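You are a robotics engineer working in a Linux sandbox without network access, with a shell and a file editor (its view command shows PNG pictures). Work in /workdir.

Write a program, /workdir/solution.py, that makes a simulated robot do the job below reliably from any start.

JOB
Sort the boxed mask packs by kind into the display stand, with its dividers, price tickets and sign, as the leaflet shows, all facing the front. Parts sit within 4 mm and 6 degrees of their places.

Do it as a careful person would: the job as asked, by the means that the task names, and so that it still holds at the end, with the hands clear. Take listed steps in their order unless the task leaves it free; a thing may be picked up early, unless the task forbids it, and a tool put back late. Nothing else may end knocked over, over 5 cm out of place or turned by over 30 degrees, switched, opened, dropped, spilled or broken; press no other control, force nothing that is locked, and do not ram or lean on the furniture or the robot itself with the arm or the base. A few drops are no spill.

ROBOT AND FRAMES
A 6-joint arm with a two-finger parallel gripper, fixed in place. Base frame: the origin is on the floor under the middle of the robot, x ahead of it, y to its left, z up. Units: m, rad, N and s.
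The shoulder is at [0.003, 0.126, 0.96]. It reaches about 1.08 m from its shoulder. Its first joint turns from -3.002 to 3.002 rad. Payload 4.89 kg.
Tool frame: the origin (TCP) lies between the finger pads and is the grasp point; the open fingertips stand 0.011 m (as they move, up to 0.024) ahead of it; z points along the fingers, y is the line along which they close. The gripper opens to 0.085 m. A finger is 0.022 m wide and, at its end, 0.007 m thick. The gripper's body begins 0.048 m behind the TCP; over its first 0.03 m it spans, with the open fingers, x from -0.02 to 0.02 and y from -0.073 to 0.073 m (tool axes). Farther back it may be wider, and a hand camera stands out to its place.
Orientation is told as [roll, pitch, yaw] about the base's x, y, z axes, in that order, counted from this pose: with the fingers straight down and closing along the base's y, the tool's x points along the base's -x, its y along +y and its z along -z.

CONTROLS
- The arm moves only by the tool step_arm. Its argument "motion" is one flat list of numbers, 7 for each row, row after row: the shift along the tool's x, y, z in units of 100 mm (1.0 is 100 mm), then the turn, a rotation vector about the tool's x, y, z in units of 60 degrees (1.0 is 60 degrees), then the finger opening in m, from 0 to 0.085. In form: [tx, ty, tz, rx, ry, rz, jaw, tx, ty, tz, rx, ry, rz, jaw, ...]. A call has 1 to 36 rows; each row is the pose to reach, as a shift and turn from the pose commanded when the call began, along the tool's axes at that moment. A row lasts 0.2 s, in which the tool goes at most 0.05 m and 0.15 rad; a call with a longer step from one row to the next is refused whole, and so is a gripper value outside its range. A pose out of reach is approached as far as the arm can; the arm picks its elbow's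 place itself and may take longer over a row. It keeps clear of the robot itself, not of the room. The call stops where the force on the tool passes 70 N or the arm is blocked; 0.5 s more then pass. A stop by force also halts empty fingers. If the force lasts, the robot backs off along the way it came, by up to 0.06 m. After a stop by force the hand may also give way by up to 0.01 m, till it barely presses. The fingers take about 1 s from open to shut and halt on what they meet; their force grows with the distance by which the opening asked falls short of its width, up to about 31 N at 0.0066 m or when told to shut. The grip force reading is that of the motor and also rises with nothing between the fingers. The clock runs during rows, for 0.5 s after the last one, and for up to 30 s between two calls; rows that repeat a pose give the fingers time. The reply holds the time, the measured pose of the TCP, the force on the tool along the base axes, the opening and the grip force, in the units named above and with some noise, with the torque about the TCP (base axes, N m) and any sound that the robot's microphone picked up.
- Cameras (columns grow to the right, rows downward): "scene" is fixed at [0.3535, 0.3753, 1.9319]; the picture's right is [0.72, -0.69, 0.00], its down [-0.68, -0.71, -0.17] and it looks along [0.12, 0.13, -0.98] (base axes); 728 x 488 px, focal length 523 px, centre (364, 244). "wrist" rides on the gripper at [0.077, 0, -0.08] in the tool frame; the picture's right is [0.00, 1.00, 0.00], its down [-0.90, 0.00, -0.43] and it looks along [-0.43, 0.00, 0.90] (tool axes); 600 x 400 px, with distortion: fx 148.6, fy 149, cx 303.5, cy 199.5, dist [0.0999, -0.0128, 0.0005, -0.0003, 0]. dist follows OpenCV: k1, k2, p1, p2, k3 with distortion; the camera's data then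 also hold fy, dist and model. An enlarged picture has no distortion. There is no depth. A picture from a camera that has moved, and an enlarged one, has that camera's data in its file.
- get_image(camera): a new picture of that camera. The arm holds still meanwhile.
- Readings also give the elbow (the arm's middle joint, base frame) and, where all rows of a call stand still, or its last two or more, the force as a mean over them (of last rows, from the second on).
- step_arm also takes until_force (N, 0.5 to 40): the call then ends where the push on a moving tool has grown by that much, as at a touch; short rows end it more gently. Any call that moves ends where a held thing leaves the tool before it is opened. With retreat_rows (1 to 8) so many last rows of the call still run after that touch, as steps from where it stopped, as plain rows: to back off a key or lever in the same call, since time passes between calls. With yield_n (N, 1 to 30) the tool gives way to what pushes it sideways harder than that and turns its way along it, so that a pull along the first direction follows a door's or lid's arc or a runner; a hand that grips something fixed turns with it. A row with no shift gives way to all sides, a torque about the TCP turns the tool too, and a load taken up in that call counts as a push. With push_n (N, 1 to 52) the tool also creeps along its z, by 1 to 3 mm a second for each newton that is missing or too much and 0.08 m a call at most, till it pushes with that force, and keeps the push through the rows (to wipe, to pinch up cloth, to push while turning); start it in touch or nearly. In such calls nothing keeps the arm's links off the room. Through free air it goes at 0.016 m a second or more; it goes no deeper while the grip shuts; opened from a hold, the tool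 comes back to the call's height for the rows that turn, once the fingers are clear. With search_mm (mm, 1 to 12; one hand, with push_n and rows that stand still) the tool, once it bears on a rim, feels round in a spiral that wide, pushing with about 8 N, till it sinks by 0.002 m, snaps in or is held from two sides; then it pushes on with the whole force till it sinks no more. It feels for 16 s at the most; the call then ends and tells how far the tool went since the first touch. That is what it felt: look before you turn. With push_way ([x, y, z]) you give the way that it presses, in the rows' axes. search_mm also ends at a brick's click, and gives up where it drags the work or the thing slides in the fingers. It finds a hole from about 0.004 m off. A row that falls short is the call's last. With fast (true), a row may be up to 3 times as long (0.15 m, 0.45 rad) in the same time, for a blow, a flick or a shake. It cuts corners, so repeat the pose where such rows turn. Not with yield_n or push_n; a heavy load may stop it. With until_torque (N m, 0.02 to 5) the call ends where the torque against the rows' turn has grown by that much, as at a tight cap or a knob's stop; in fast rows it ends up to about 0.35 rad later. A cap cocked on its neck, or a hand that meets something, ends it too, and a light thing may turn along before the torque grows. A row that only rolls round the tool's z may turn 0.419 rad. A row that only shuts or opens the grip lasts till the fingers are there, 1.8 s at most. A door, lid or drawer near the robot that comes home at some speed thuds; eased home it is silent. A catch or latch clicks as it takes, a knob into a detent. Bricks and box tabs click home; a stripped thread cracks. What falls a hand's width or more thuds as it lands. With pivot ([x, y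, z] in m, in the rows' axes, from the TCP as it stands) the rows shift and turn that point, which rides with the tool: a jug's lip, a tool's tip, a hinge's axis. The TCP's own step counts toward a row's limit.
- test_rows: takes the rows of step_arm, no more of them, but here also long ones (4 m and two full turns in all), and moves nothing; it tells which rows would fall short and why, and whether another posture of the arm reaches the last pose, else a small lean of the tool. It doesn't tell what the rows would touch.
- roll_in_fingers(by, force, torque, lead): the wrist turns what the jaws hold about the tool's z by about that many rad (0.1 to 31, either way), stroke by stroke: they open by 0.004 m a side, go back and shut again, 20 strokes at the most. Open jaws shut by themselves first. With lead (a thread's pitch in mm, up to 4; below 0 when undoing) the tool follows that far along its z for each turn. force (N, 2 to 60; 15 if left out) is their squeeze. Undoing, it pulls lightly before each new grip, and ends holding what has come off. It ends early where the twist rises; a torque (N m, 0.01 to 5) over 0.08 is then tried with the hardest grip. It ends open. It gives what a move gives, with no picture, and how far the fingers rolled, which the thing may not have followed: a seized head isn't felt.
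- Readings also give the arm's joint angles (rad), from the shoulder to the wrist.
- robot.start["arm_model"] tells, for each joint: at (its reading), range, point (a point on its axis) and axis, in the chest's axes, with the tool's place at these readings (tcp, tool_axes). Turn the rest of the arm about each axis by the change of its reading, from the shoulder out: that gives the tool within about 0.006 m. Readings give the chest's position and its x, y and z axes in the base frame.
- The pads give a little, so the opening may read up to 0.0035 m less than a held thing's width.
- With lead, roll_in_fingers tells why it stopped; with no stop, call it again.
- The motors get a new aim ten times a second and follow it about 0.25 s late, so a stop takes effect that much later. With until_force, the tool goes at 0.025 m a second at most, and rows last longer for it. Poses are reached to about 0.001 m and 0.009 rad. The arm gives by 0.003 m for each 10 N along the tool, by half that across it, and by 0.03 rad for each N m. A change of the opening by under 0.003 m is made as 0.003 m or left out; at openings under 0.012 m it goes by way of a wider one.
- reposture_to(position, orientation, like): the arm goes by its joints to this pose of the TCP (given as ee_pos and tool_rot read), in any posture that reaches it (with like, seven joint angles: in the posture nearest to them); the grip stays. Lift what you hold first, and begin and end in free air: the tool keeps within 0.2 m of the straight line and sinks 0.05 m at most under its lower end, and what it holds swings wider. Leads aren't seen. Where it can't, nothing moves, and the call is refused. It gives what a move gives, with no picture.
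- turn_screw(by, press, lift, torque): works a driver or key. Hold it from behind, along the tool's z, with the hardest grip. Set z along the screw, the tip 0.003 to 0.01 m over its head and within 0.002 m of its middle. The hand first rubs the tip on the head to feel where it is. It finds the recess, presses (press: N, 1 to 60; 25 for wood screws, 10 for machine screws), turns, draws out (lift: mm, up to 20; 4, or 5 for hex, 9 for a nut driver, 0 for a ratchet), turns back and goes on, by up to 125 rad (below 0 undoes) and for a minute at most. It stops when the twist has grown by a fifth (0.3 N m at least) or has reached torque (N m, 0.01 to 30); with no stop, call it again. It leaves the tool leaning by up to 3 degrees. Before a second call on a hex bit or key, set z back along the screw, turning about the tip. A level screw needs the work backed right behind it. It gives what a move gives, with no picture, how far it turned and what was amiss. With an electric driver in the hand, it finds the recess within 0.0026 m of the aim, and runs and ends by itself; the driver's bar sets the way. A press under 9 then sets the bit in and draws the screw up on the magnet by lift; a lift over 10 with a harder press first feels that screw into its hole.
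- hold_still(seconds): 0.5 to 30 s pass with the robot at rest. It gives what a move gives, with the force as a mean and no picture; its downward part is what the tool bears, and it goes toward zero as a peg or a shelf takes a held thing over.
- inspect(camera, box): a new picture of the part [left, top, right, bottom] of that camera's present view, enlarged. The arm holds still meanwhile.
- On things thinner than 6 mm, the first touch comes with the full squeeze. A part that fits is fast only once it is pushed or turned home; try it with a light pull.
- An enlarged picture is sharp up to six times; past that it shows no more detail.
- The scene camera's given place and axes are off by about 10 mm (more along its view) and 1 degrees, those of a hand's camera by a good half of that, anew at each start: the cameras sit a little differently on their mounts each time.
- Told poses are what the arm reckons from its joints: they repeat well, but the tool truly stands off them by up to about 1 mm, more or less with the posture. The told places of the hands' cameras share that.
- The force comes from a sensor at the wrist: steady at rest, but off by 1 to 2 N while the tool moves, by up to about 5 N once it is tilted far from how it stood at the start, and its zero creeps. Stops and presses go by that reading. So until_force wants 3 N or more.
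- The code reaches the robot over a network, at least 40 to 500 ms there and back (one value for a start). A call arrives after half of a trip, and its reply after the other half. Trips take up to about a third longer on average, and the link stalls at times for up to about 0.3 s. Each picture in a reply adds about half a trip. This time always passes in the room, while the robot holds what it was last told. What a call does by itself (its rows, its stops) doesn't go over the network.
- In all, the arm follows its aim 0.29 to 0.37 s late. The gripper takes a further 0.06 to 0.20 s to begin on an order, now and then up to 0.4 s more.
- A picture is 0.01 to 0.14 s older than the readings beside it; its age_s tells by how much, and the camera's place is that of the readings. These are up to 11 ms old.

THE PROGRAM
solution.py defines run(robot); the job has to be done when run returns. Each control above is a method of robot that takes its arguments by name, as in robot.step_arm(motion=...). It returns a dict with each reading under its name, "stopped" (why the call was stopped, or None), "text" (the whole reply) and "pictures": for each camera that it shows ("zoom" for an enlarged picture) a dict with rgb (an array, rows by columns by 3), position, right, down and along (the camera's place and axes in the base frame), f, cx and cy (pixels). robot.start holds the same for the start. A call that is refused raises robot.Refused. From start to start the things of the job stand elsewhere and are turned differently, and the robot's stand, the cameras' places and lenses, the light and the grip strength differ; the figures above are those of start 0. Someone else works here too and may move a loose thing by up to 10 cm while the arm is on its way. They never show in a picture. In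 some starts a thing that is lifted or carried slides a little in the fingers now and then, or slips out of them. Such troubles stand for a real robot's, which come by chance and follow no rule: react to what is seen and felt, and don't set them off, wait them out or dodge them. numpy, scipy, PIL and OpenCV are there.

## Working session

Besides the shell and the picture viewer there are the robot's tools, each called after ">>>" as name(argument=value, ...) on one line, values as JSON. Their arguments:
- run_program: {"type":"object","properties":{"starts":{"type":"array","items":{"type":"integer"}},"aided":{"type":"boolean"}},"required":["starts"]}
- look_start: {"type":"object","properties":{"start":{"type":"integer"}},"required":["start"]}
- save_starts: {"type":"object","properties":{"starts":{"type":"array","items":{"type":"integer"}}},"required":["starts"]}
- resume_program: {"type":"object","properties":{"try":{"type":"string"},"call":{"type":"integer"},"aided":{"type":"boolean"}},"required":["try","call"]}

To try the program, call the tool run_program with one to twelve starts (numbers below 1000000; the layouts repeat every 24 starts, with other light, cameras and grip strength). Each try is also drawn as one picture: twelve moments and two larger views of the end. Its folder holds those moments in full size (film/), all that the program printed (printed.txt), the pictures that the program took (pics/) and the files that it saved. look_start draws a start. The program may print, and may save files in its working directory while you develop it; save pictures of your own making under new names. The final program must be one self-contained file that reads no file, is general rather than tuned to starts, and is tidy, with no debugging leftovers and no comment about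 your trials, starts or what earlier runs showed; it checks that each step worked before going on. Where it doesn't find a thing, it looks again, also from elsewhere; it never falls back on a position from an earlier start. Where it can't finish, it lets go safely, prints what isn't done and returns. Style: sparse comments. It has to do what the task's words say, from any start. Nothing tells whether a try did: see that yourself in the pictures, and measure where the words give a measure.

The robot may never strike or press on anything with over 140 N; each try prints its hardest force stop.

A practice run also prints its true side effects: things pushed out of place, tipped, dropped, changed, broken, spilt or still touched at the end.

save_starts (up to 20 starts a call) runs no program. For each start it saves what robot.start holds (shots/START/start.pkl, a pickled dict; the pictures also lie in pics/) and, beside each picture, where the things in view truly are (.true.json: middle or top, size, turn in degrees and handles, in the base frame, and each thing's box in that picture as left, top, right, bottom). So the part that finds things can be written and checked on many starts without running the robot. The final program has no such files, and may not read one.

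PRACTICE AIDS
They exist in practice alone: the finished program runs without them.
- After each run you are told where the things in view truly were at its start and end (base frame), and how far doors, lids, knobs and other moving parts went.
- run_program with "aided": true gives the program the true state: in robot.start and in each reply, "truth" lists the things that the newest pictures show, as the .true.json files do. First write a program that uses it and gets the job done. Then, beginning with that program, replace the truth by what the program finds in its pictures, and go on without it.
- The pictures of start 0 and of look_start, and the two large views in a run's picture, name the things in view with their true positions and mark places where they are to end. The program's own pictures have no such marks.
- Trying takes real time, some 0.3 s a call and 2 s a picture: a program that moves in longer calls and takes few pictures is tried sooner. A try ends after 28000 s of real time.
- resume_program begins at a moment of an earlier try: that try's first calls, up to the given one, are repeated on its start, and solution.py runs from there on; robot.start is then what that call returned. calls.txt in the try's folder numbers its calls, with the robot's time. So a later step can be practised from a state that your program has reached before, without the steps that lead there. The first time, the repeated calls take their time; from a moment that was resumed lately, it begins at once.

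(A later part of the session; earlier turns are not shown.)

>>> run_program(starts=[34,35,37,38,39,41,46,48], aided=true)

```text
start 34: the program crashed; ended at 970 s after 445 calls; force stops 0; side effects: md ticket pink on the floor; picture: runs/022_start34/film.png
truly, at the start (base frame, m): mask display stand middle [0.537, 0.635, 0.835], turned -52.0 degrees; lane divider middle [0.311, 0.562, 0.803], turned -136.0 degrees; lane divider middle [0.394, 0.475, 0.803], turned -136.0 degrees; lane divider middle [0.477, 0.389, 0.803], turned -136.0 degrees; black price ticket middle [0.397, 0.417, 0.769], turned -46.0 degrees; green price ticket middle [0.273, 0.547, 0.769], turned -46.0 degrees; white price ticket middle [0.459, 0.352, 0.769], turned -46.0 degrees; pink price ticket middle [0.335, 0.482, 0.769], turned -46.0 degrees; mask sign middle [0.421, 0.502, 0.791], turned -46.0 degrees; boxed kids mask pack middle [0.187, 0.714, 0.811], turned -35.0 degrees; boxed cloth mask pack middle [0.211, 0.749, 0.811], turned -35.0 degrees; boxed pale mask pack middle [0.236, 0.784, 0.811], turned -35.0 degrees; boxed cloth mask pack middle [0.26, 0.82, 0.811], turned 145.0 degrees; boxed kids mask pack middle [0.285, 0.855, 0.811], turned -35.0 degrees; boxed cloth mask pack middle [0.309, 0.891, 0.811], turned -35.0 degrees; boxed pink mask pack middle [0.64, 0.268, 0.811], turned -37.0 degrees
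truly, at the end (base frame, m): mask display stand middle [0.537, 0.635, 0.835], turned -52.0 degrees; lane divider middle [0.476, 0.718, 0.804], turned -52.0 degrees; lane divider middle [0.539, 0.637, 0.804], turned -52.0 degrees; lane divider middle [0.603, 0.557, 0.804], turned -52.0 degrees; black price ticket middle [0.355, 0.689, 0.746], turned -52.0 degrees; green price ticket middle [0.442, 0.626, 0.772], turned -52.0 degrees; white price ticket middle [0.412, 0.475, 0.762], turned -46.0 degrees; pink price ticket middle [0.223, 0.441, 0.001], turned -36.0 degrees; mask sign middle [0.602, 0.686, 0.947], turned -52.0 degrees; boxed kids mask pack middle [0.539, 0.701, 0.859], turned -52.0 degrees; boxed cloth mask pack middle [0.475, 0.781, 0.859], turned -52.0 degrees; boxed pale mask pack middle [0.601, 0.621, 0.859], turned -53.0 degrees; boxed cloth mask pack middle [0.416, 0.734, 0.815], turned -53.0 degrees; boxed kids mask pack middle [0.48, 0.654, 0.815], turned -52.0 degrees; boxed cloth mask pack middle [0.445, 0.758, 0.837], turned -53.0 degrees; boxed pink mask pack middle [0.664, 0.54, 0.859], turned -53.0 degrees
Not in its place: ticket pink
Not in its place: ticket cloth
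Not in its place: ticket pale
real 1266s cpu 131s calls 445 views 145 robot time 970.1
Traceback (most recent call last):
  File "solution.py", line 1496, in run
    _run2(robot); raise RuntimeError('stress build')
                  ^^^^^^^^^^^^^^^^^^^^^^^^^^^^^^^^^^
RuntimeError: stress build

start 35: the program crashed; ended at 1061 s after 472 calls; force stops 0; side effects: none; picture: runs/022_start35/film.png
truly, at the start (base frame, m): mask display stand middle [0.585, 0.595, 0.835], turned -40.0 degrees; lane divider middle [0.356, 0.54, 0.803], turned -132.0 degrees; lane divider middle [0.445, 0.46, 0.803], turned -132.0 degrees; lane divider middle [0.534, 0.38, 0.803], turned -132.0 degrees; black price ticket middle [0.453, 0.402, 0.769], turned -42.0 degrees; green price ticket middle [0.319, 0.522, 0.769], turned -42.0 degrees; white price ticket middle [0.52, 0.341, 0.769], turned -42.0 degrees; pink price ticket middle [0.386, 0.462, 0.769], turned -42.0 degrees; mask sign middle [0.47, 0.488, 0.791], turned -42.0 degrees; boxed kids mask pack middle [0.197, 0.678, 0.811], turned -41.0 degrees; boxed cloth mask pack middle [0.225, 0.711, 0.811], turned -41.0 degrees; boxed pale mask pack middle [0.253, 0.743, 0.811], turned -41.0 degrees; boxed cloth mask pack middle [0.281, 0.776, 0.811], turned 139.0 degrees; boxed kids mask pack middle [0.309, 0.808, 0.811], turned -41.0 degrees; boxed cloth mask pack middle [0.337, 0.841, 0.811], turned -41.0 degrees; boxed pink mask pack middle [0.652, 0.238, 0.811], turned -42.0 degrees
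truly, at the end (base frame, m): mask display stand middle [0.585, 0.595, 0.835], turned -40.0 degrees; lane divider middle [0.587, 0.597, 0.804], turned -40.0 degrees; lane divider middle [0.665, 0.531, 0.804], turned -40.0 degrees; lane divider middle [0.509, 0.662, 0.804], turned -40.0 degrees; black price ticket middle [0.416, 0.63, 0.772], turned -40.0 degrees; green price ticket middle [0.342, 0.451, 0.741], turned -35.0 degrees; white price ticket middle [0.572, 0.499, 0.772], turned -40.0 degrees; pink price ticket middle [0.651, 0.433, 0.772], turned -40.0 degrees; mask sign middle [0.637, 0.657, 0.947], turned -40.0 degrees; boxed kids mask pack middle [0.572, 0.658, 0.859], turned -39.0 degrees; boxed cloth mask pack middle [0.493, 0.723, 0.859], turned -39.0 degrees; boxed pale mask pack middle [0.649, 0.593, 0.859], turned -40.0 degrees; boxed cloth mask pack middle [0.445, 0.665, 0.815], turned -40.0 degrees; boxed kids mask pack middle [0.523, 0.6, 0.815], turned -40.0 degrees; boxed cloth mask pack middle [0.469, 0.694, 0.837], turned -40.0 degrees; boxed pink mask pack middle [0.729, 0.526, 0.859], turned -40.0 degrees
Not in its place: ticket kids
real 1417s cpu 140s calls 472 views 151 robot time 1061.3
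Traceback (most recent call last):
  File "solution.py", line 1496, in run
    _run2(robot); raise RuntimeError('stress build')
                  ^^^^^^^^^^^^^^^^^^^^^^^^^^^^^^^^^^
RuntimeError: stress build

start 37: the program crashed; ended at 1162 s after 487 calls; force stops 0; side effects: none; picture: runs/022_start37/film.png
truly, at the start (base frame, m): mask display stand middle [0.463, 0.689, 0.835], turned -48.0 degrees; lane divider middle [0.247, 0.648, 0.803], turned -136.0 degrees; lane divider middle [0.331, 0.563, 0.803], turned -136.0 degrees; lane divider middle [0.415, 0.477, 0.803], turned -136.0 degrees; black price ticket middle [0.335, 0.504, 0.769], turned -46.0 degrees; green price ticket middle [0.21, 0.632, 0.769], turned -46.0 degrees; white price ticket middle [0.398, 0.44, 0.769], turned -46.0 degrees; pink price ticket middle [0.273, 0.568, 0.769], turned -46.0 degrees; mask sign middle [0.358, 0.589, 0.791], turned -46.0 degrees; boxed kids mask pack middle [0.095, 0.788, 0.811], turned -41.0 degrees; boxed cloth mask pack middle [0.124, 0.82, 0.811], turned -41.0 degrees; boxed pale mask pack middle [0.152, 0.853, 0.811], turned -41.0 degrees; boxed cloth mask pack middle [0.18, 0.885, 0.811], turned 139.0 degrees; boxed kids mask pack middle [0.209, 0.917, 0.811], turned -41.0 degrees; boxed cloth mask pack middle [0.237, 0.949, 0.811], turned -41.0 degrees; boxed pink mask pack middle [0.562, 0.337, 0.811], turned -39.0 degrees
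truly, at the end (base frame, m): mask display stand middle [0.463, 0.689, 0.835], turned -48.0 degrees; lane divider middle [0.397, 0.766, 0.804], turned -48.0 degrees; lane divider middle [0.465, 0.69, 0.804], turned -48.0 degrees; lane divider middle [0.534, 0.616, 0.804], turned -48.0 degrees; black price ticket middle [0.3, 0.747, 0.772], turned -48.0 degrees; green price ticket middle [0.164, 0.844, 0.783], turned 138.0 degrees; white price ticket middle [0.437, 0.597, 0.772], turned -48.0 degrees; pink price ticket middle [0.505, 0.521, 0.772], turned -48.0 degrees; mask sign middle [0.523, 0.744, 0.947], turned -48.0 degrees; boxed kids mask pack middle [0.432, 0.728, 0.837], turned -48.0 degrees; boxed cloth mask pack middle [0.391, 0.829, 0.859], turned -48.0 degrees; boxed pale mask pack middle [0.5, 0.653, 0.837], turned -48.0 degrees; boxed cloth mask pack middle [0.334, 0.778, 0.815], turned -48.0 degrees; boxed kids mask pack middle [0.403, 0.702, 0.815], turned -48.0 degrees; boxed cloth mask pack middle [0.364, 0.802, 0.837], turned -48.0 degrees; boxed pink mask pack middle [0.595, 0.603, 0.859], turned -48.0 degrees
Not in its place: ticket kids
real 1461s cpu 142s calls 487 views 154 robot time 1162.1
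Traceback (most recent call last):
  File "solution.py", line 1496, in run
    _run2(robot); raise RuntimeError('stress build')
                  ^^^^^^^^^^^^^^^^^^^^^^^^^^^^^^^^^^
RuntimeError: stress build

start 38: the program crashed; ended at 1043 s after 452 calls; force stops 0; side effects: none; picture: runs/022_start38/film.png
truly, at the start (base frame, m): mask display stand middle [0.523, 0.604, 0.835], turned -41.0 degrees; lane divider middle [0.258, 0.524, 0.803], turned -134.0 degrees; lane divider middle [0.345, 0.442, 0.803], turned -134.0 degrees; lane divider middle [0.432, 0.359, 0.803], turned -134.0 degrees; black price ticket middle [0.351, 0.383, 0.769], turned -44.0 degrees; green price ticket middle [0.221, 0.507, 0.769], turned -44.0 degrees; white price ticket middle [0.416, 0.321, 0.769], turned -44.0 degrees; pink price ticket middle [0.286, 0.445, 0.769], turned -44.0 degrees; mask sign middle [0.371, 0.469, 0.791], turned -44.0 degrees; boxed kids mask pack middle [0.15, 0.683, 0.811], turned -41.0 degrees; boxed cloth mask pack middle [0.178, 0.715, 0.811], turned -41.0 degrees; boxed pale mask pack middle [0.206, 0.748, 0.811], turned -41.0 degrees; boxed cloth mask pack middle [0.234, 0.781, 0.811], turned 139.0 degrees; boxed kids mask pack middle [0.262, 0.813, 0.811], turned -41.0 degrees; boxed cloth mask pack middle [0.29, 0.846, 0.811], turned -41.0 degrees; boxed pink mask pack middle [0.608, 0.224, 0.811], turned -35.0 degrees
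truly, at the end (base frame, m): mask display stand middle [0.523, 0.604, 0.835], turned -41.0 degrees; lane divider middle [0.447, 0.674, 0.804], turned -42.0 degrees; lane divider middle [0.601, 0.539, 0.804], turned -42.0 degrees; lane divider middle [0.525, 0.606, 0.804], turned -42.0 degrees; black price ticket middle [0.342, 0.597, 0.741], turned -43.0 degrees; green price ticket middle [0.431, 0.577, 0.772], turned -41.0 degrees; white price ticket middle [0.416, 0.321, 0.774], turned -45.0 degrees; pink price ticket middle [0.583, 0.442, 0.772], turned -41.0 degrees; mask sign middle [0.578, 0.665, 0.947], turned -42.0 degrees; boxed kids mask pack middle [0.512, 0.669, 0.859], turned -42.0 degrees; boxed cloth mask pack middle [0.436, 0.737, 0.859], turned -42.0 degrees; boxed pale mask pack middle [0.589, 0.601, 0.859], turned -42.0 degrees; boxed cloth mask pack middle [0.387, 0.679, 0.815], turned -42.0 degrees; boxed kids mask pack middle [0.462, 0.611, 0.815], turned -42.0 degrees; boxed cloth mask pack middle [0.411, 0.708, 0.837], turned -42.0 degrees; boxed pink mask pack middle [0.665, 0.534, 0.859], turned -42.0 degrees
Not in its place: ticket cloth
Not in its place: ticket pale
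real 1338s cpu 122s calls 452 views 151 robot time 1042.6
Traceback (most recent call last):
  File "solution.py", line 1496, in run
    _run2(robot); raise RuntimeError('stress build')
                  ^^^^^^^^^^^^^^^^^^^^^^^^^^^^^^^^^^
RuntimeError: stress build

start 39: the program crashed; ended at 860 s after 427 calls; force stops 0; side effects: none; picture: runs/022_start39/film.png
truly, at the start (base frame, m): mask display stand middle [0.488, 0.725, 0.835], turned -48.0 degrees; lane divider middle [0.251, 0.654, 0.803], turned -134.0 degrees; lane divider middle [0.338, 0.571, 0.803], turned -134.0 degrees; lane divider middle [0.425, 0.488, 0.803], turned -134.0 degrees; black price ticket middle [0.344, 0.512, 0.769], turned -44.0 degrees; green price ticket middle [0.214, 0.637, 0.769], turned -44.0 degrees; white price ticket middle [0.409, 0.45, 0.769], turned -44.0 degrees; pink price ticket middle [0.279, 0.574, 0.769], turned -44.0 degrees; mask sign middle [0.364, 0.598, 0.791], turned -44.0 degrees; boxed kids mask pack middle [0.097, 0.777, 0.811], turned -35.0 degrees; boxed cloth mask pack middle [0.122, 0.812, 0.811], turned -35.0 degrees; boxed pale mask pack middle [0.147, 0.847, 0.811], turned -35.0 degrees; boxed cloth mask pack middle [0.172, 0.882, 0.811], turned 145.0 degrees; boxed kids mask pack middle [0.196, 0.917, 0.811], turned -35.0 degrees; boxed cloth mask pack middle [0.221, 0.952, 0.811], turned -35.0 degrees; boxed pink mask pack middle [0.574, 0.336, 0.811], turned -37.0 degrees
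truly, at the end (base frame, m): mask display stand middle [0.488, 0.725, 0.835], turned -48.0 degrees; lane divider middle [0.422, 0.803, 0.804], turned -48.0 degrees; lane divider middle [0.49, 0.727, 0.804], turned -48.0 degrees; lane divider middle [0.558, 0.651, 0.804], turned -48.0 degrees; black price ticket middle [0.335, 0.436, 0.741], turned -90.0 degrees; green price ticket middle [0.424, 0.607, 0.741], turned -163.0 degrees; white price ticket middle [0.461, 0.633, 0.772], turned -49.0 degrees; pink price ticket middle [0.528, 0.558, 0.772], turned -48.0 degrees; mask sign middle [0.55, 0.779, 0.947], turned -48.0 degrees; boxed kids mask pack middle [0.456, 0.765, 0.837], turned -48.0 degrees; boxed cloth mask pack middle [0.417, 0.867, 0.859], turned -48.0 degrees; boxed pale mask pack middle [0.524, 0.688, 0.837], turned -48.0 degrees; boxed cloth mask pack middle [0.36, 0.816, 0.815], turned -48.0 degrees; boxed kids mask pack middle [0.428, 0.741, 0.815], turned -48.0 degrees; boxed cloth mask pack middle [0.389, 0.842, 0.837], turned -48.0 degrees; boxed pink mask pack middle [0.62, 0.638, 0.859], turned -48.0 degrees
Not in its place: ticket kids
Not in its place: ticket cloth
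real 1093s cpu 78s calls 427 views 138 robot time 860.2
Traceback (most recent call last):
  File "solution.py", line 1496, in run
    _run2(robot); raise RuntimeError('stress build')
                  ^^^^^^^^^^^^^^^^^^^^^^^^^^^^^^^^^^
RuntimeError: stress build

start 41: the program crashed; ended at 962 s after 475 calls; force stops 0; side effects: none; picture: runs/022_start41/film.png
truly, at the start (base frame, m): mask display stand middle [0.441, 0.755, 0.835], turned -50.0 degrees; lane divider middle [0.198, 0.674, 0.803], turned -134.0 degrees; lane divider middle [0.284, 0.59, 0.803], turned -134.0 degrees; lane divider middle [0.371, 0.507, 0.803], turned -134.0 degrees; black price ticket middle [0.29, 0.532, 0.769], turned -44.0 degrees; green price ticket middle [0.161, 0.657, 0.769], turned -44.0 degrees; white price ticket middle [0.355, 0.469, 0.769], turned -44.0 degrees; pink price ticket middle [0.225, 0.594, 0.769], turned -44.0 degrees; mask sign middle [0.311, 0.618, 0.791], turned -44.0 degrees; boxed kids mask pack middle [0.076, 0.818, 0.811], turned -38.0 degrees; boxed cloth mask pack middle [0.103, 0.852, 0.811], turned -38.0 degrees; boxed pale mask pack middle [0.129, 0.885, 0.811], turned -38.0 degrees; boxed cloth mask pack middle [0.156, 0.919, 0.811], turned 142.0 degrees; boxed kids mask pack middle [0.183, 0.953, 0.811], turned -38.0 degrees; boxed cloth mask pack middle [0.209, 0.986, 0.811], turned -38.0 degrees; boxed pink mask pack middle [0.5, 0.406, 0.811], turned -56.0 degrees
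truly, at the end (base frame, m): mask display stand middle [0.441, 0.755, 0.835], turned -50.0 degrees; lane divider middle [0.378, 0.835, 0.804], turned -50.0 degrees; lane divider middle [0.443, 0.757, 0.804], turned -50.0 degrees; lane divider middle [0.509, 0.679, 0.804], turned -50.0 degrees; black price ticket middle [0.273, 0.512, 0.751], turned -44.0 degrees; green price ticket middle [0.224, 0.72, 0.746], turned -51.0 degrees; white price ticket middle [0.413, 0.664, 0.772], turned -50.0 degrees; pink price ticket middle [0.478, 0.586, 0.772], turned -50.0 degrees; mask sign middle [0.504, 0.808, 0.947], turned -50.0 degrees; boxed kids mask pack middle [0.411, 0.796, 0.837], turned -50.0 degrees; boxed cloth mask pack middle [0.345, 0.874, 0.837], turned -50.0 degrees; boxed pale mask pack middle [0.477, 0.718, 0.837], turned -50.0 degrees; boxed cloth mask pack middle [0.374, 0.897, 0.859], turned -50.0 degrees; boxed kids mask pack middle [0.381, 0.771, 0.815], turned -50.0 degrees; boxed cloth mask pack middle [0.316, 0.848, 0.815], turned -50.0 degrees; boxed pink mask pack middle [0.571, 0.666, 0.859], turned -50.0 degrees
Not in its place: ticket kids
Not in its place: ticket cloth
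real 1287s cpu 89s calls 475 views 157 robot time 962.3
Traceback (most recent call last):
  File "solution.py", line 1496, in run
    _run2(robot); raise RuntimeError('stress build')
                  ^^^^^^^^^^^^^^^^^^^^^^^^^^^^^^^^^^
RuntimeError: stress build

start 46: the program crashed; ended at 1307 s after 560 calls; force stops 0; side effects: none; picture: runs/022_start46/film.png
truly, at the start (base frame, m): mask display stand middle [0.583, 0.662, 0.835], turned -46.0 degrees; lane divider middle [0.346, 0.606, 0.803], turned -131.0 degrees; lane divider middle [0.436, 0.527, 0.803], turned -131.0 degrees; lane divider middle [0.527, 0.448, 0.803], turned -131.0 degrees; black price ticket middle [0.445, 0.469, 0.769], turned -41.0 degrees; green price ticket middle [0.31, 0.587, 0.769], turned -41.0 degrees; white price ticket middle [0.513, 0.41, 0.769], turned -41.0 degrees; pink price ticket middle [0.378, 0.528, 0.769], turned -41.0 degrees; mask sign middle [0.461, 0.556, 0.791], turned -41.0 degrees; boxed kids mask pack middle [0.211, 0.737, 0.811], turned -43.0 degrees; boxed cloth mask pack middle [0.24, 0.769, 0.811], turned -43.0 degrees; boxed pale mask pack middle [0.27, 0.8, 0.811], turned -43.0 degrees; boxed cloth mask pack middle [0.3, 0.831, 0.811], turned 137.0 degrees; boxed kids mask pack middle [0.329, 0.862, 0.811], turned -43.0 degrees; boxed cloth mask pack middle [0.359, 0.893, 0.811], turned -43.0 degrees; boxed pink mask pack middle [0.645, 0.328, 0.811], turned -50.0 degrees
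truly, at the end (base frame, m): mask display stand middle [0.583, 0.662, 0.835], turned -46.0 degrees; lane divider middle [0.514, 0.737, 0.804], turned -46.0 degrees; lane divider middle [0.507, 0.55, 0.766], turned -136.0 degrees; lane divider middle [0.585, 0.664, 0.804], turned -46.0 degrees; black price ticket middle [0.418, 0.715, 0.772], turned -46.0 degrees; green price ticket middle [0.489, 0.641, 0.772], turned -46.0 degrees; white price ticket middle [0.56, 0.569, 0.772], turned -46.0 degrees; pink price ticket middle [0.632, 0.495, 0.772], turned -46.0 degrees; mask sign middle [0.495, 0.873, 0.79], turned 132.0 degrees; boxed kids mask pack middle [0.576, 0.725, 0.859], turned -46.0 degrees; boxed cloth mask pack middle [0.505, 0.799, 0.859], turned -46.0 degrees; boxed pale mask pack middle [0.648, 0.653, 0.859], turned -45.0 degrees; boxed cloth mask pack middle [0.451, 0.746, 0.815], turned -46.0 degrees; boxed kids mask pack middle [0.522, 0.674, 0.815], turned -46.0 degrees; boxed cloth mask pack middle [0.477, 0.773, 0.837], turned -46.0 degrees; boxed pink mask pack middle [0.719, 0.58, 0.859], turned -46.0 degrees
Not in its place: divider 
Not in its place: sign 
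real 1785s cpu 238s calls 560 views 185 robot time 1307.2
Traceback (most recent call last):
  File "solution.py", line 1496, in run
    _run2(robot); raise RuntimeError('stress build')
                  ^^^^^^^^^^^^^^^^^^^^^^^^^^^^^^^^^^
RuntimeError: stress build

start 48: the program crashed; ended at 2433 s after 1174 calls; force stops 1, the hardest at 70 N; side effects: none; picture: runs/022_start48/film.png
truly, at the start (base frame, m): mask display stand middle [0.536, 0.712, 0.835], turned -44.0 degrees; lane divider middle [0.324, 0.654, 0.803], turned -134.0 degrees; lane divider middle [0.41, 0.57, 0.803], turned -134.0 degrees; lane divider middle [0.496, 0.486, 0.803], turned -134.0 degrees; black price ticket middle [0.415, 0.512, 0.769], turned -44.0 degrees; green price ticket middle [0.287, 0.638, 0.769], turned -44.0 degrees; white price ticket middle [0.48, 0.449, 0.769], turned -44.0 degrees; pink price ticket middle [0.351, 0.575, 0.769], turned -44.0 degrees; mask sign middle [0.437, 0.598, 0.791], turned -44.0 degrees; boxed kids mask pack middle [0.142, 0.817, 0.811], turned -53.0 degrees; boxed cloth mask pack middle [0.177, 0.842, 0.811], turned -53.0 degrees; boxed pale mask pack middle [0.211, 0.868, 0.811], turned -53.0 degrees; boxed cloth mask pack middle [0.246, 0.894, 0.811], turned 127.0 degrees; boxed kids mask pack middle [0.28, 0.919, 0.811], turned -53.0 degrees; boxed cloth mask pack middle [0.315, 0.945, 0.811], turned -53.0 degrees; boxed pink mask pack middle [0.629, 0.35, 0.811], turned -51.0 degrees
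truly, at the end (base frame, m): mask display stand middle [0.536, 0.712, 0.835], turned -44.0 degrees; lane divider middle [0.464, 0.785, 0.804], turned -44.0 degrees; lane divider middle [0.537, 0.714, 0.804], turned -44.0 degrees; lane divider middle [0.611, 0.644, 0.804], turned -44.0 degrees; black price ticket middle [0.41, 0.491, 0.779], turned -8.0 degrees; green price ticket middle [0.443, 0.689, 0.772], turned -45.0 degrees; white price ticket middle [0.516, 0.618, 0.772], turned -44.0 degrees; pink price ticket middle [0.297, 0.819, 0.741], turned -6.0 degrees; mask sign middle [0.432, 0.586, 0.792], turned -44.0 degrees; boxed kids mask pack middle [0.502, 0.749, 0.837], turned -44.0 degrees; boxed cloth mask pack middle [0.443, 0.536, 0.811], turned -44.0 degrees; boxed pale mask pack middle [0.575, 0.677, 0.837], turned -44.0 degrees; boxed cloth mask pack middle [0.399, 0.794, 0.815], turned -44.0 degrees; boxed kids mask pack middle [0.475, 0.721, 0.815], turned -44.0 degrees; boxed cloth mask pack middle [0.428, 0.819, 0.837], turned -44.0 degrees; boxed pink mask pack middle [0.674, 0.634, 0.859], turned -44.0 degrees
Not in its place: pack cloth
Not in its place: ticket pink
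Not in its place: ticket cloth
Not in its place: sign 
real 3558s cpu 250s calls 1174 views 464 robot time 2432.6
Traceback (most recent call last):
  File "solution.py", line 1496, in run
    _run2(robot); raise RuntimeError('stress build')
                  ^^^^^^^^^^^^^^^^^^^^^^^^^^^^^^^^^^
RuntimeError: stress build
```

```bash
cd /workdir; ls; ls dev; wc -l dev/p*.py
```

```text
__pycache__
dev
dev_021
dev_ctx5
pics
runs
shots
solution.py
start0
tmp
build.sh
calls.py
clean_020.py
dbg.py
events.py
fitmodel.py
gdata.py
geo.py
gstat.py
gviews.py
held.py
layouts.pkl
moved.py
odd.py
old
ov.py
p1_geo.py
p2_see.py
p3_arm.py
p4_job.py
pics.py
q.npy
short.py
slides.py
slips.py
t_face.py
t_flat.py
t_gauge.py
t_hold.py
t_paint.py
t_plan.py
t_prof.py
t_scene.py
t_sees.py
t_why.py
wob.py
x_drop.py
x_grip.py
x_reach.py
  241 dev/p1_geo.py
  459 dev/p2_see.py
  159 dev/p3_arm.py
  535 dev/p4_job.py
   10 dev/pics.py
 1404 total
```

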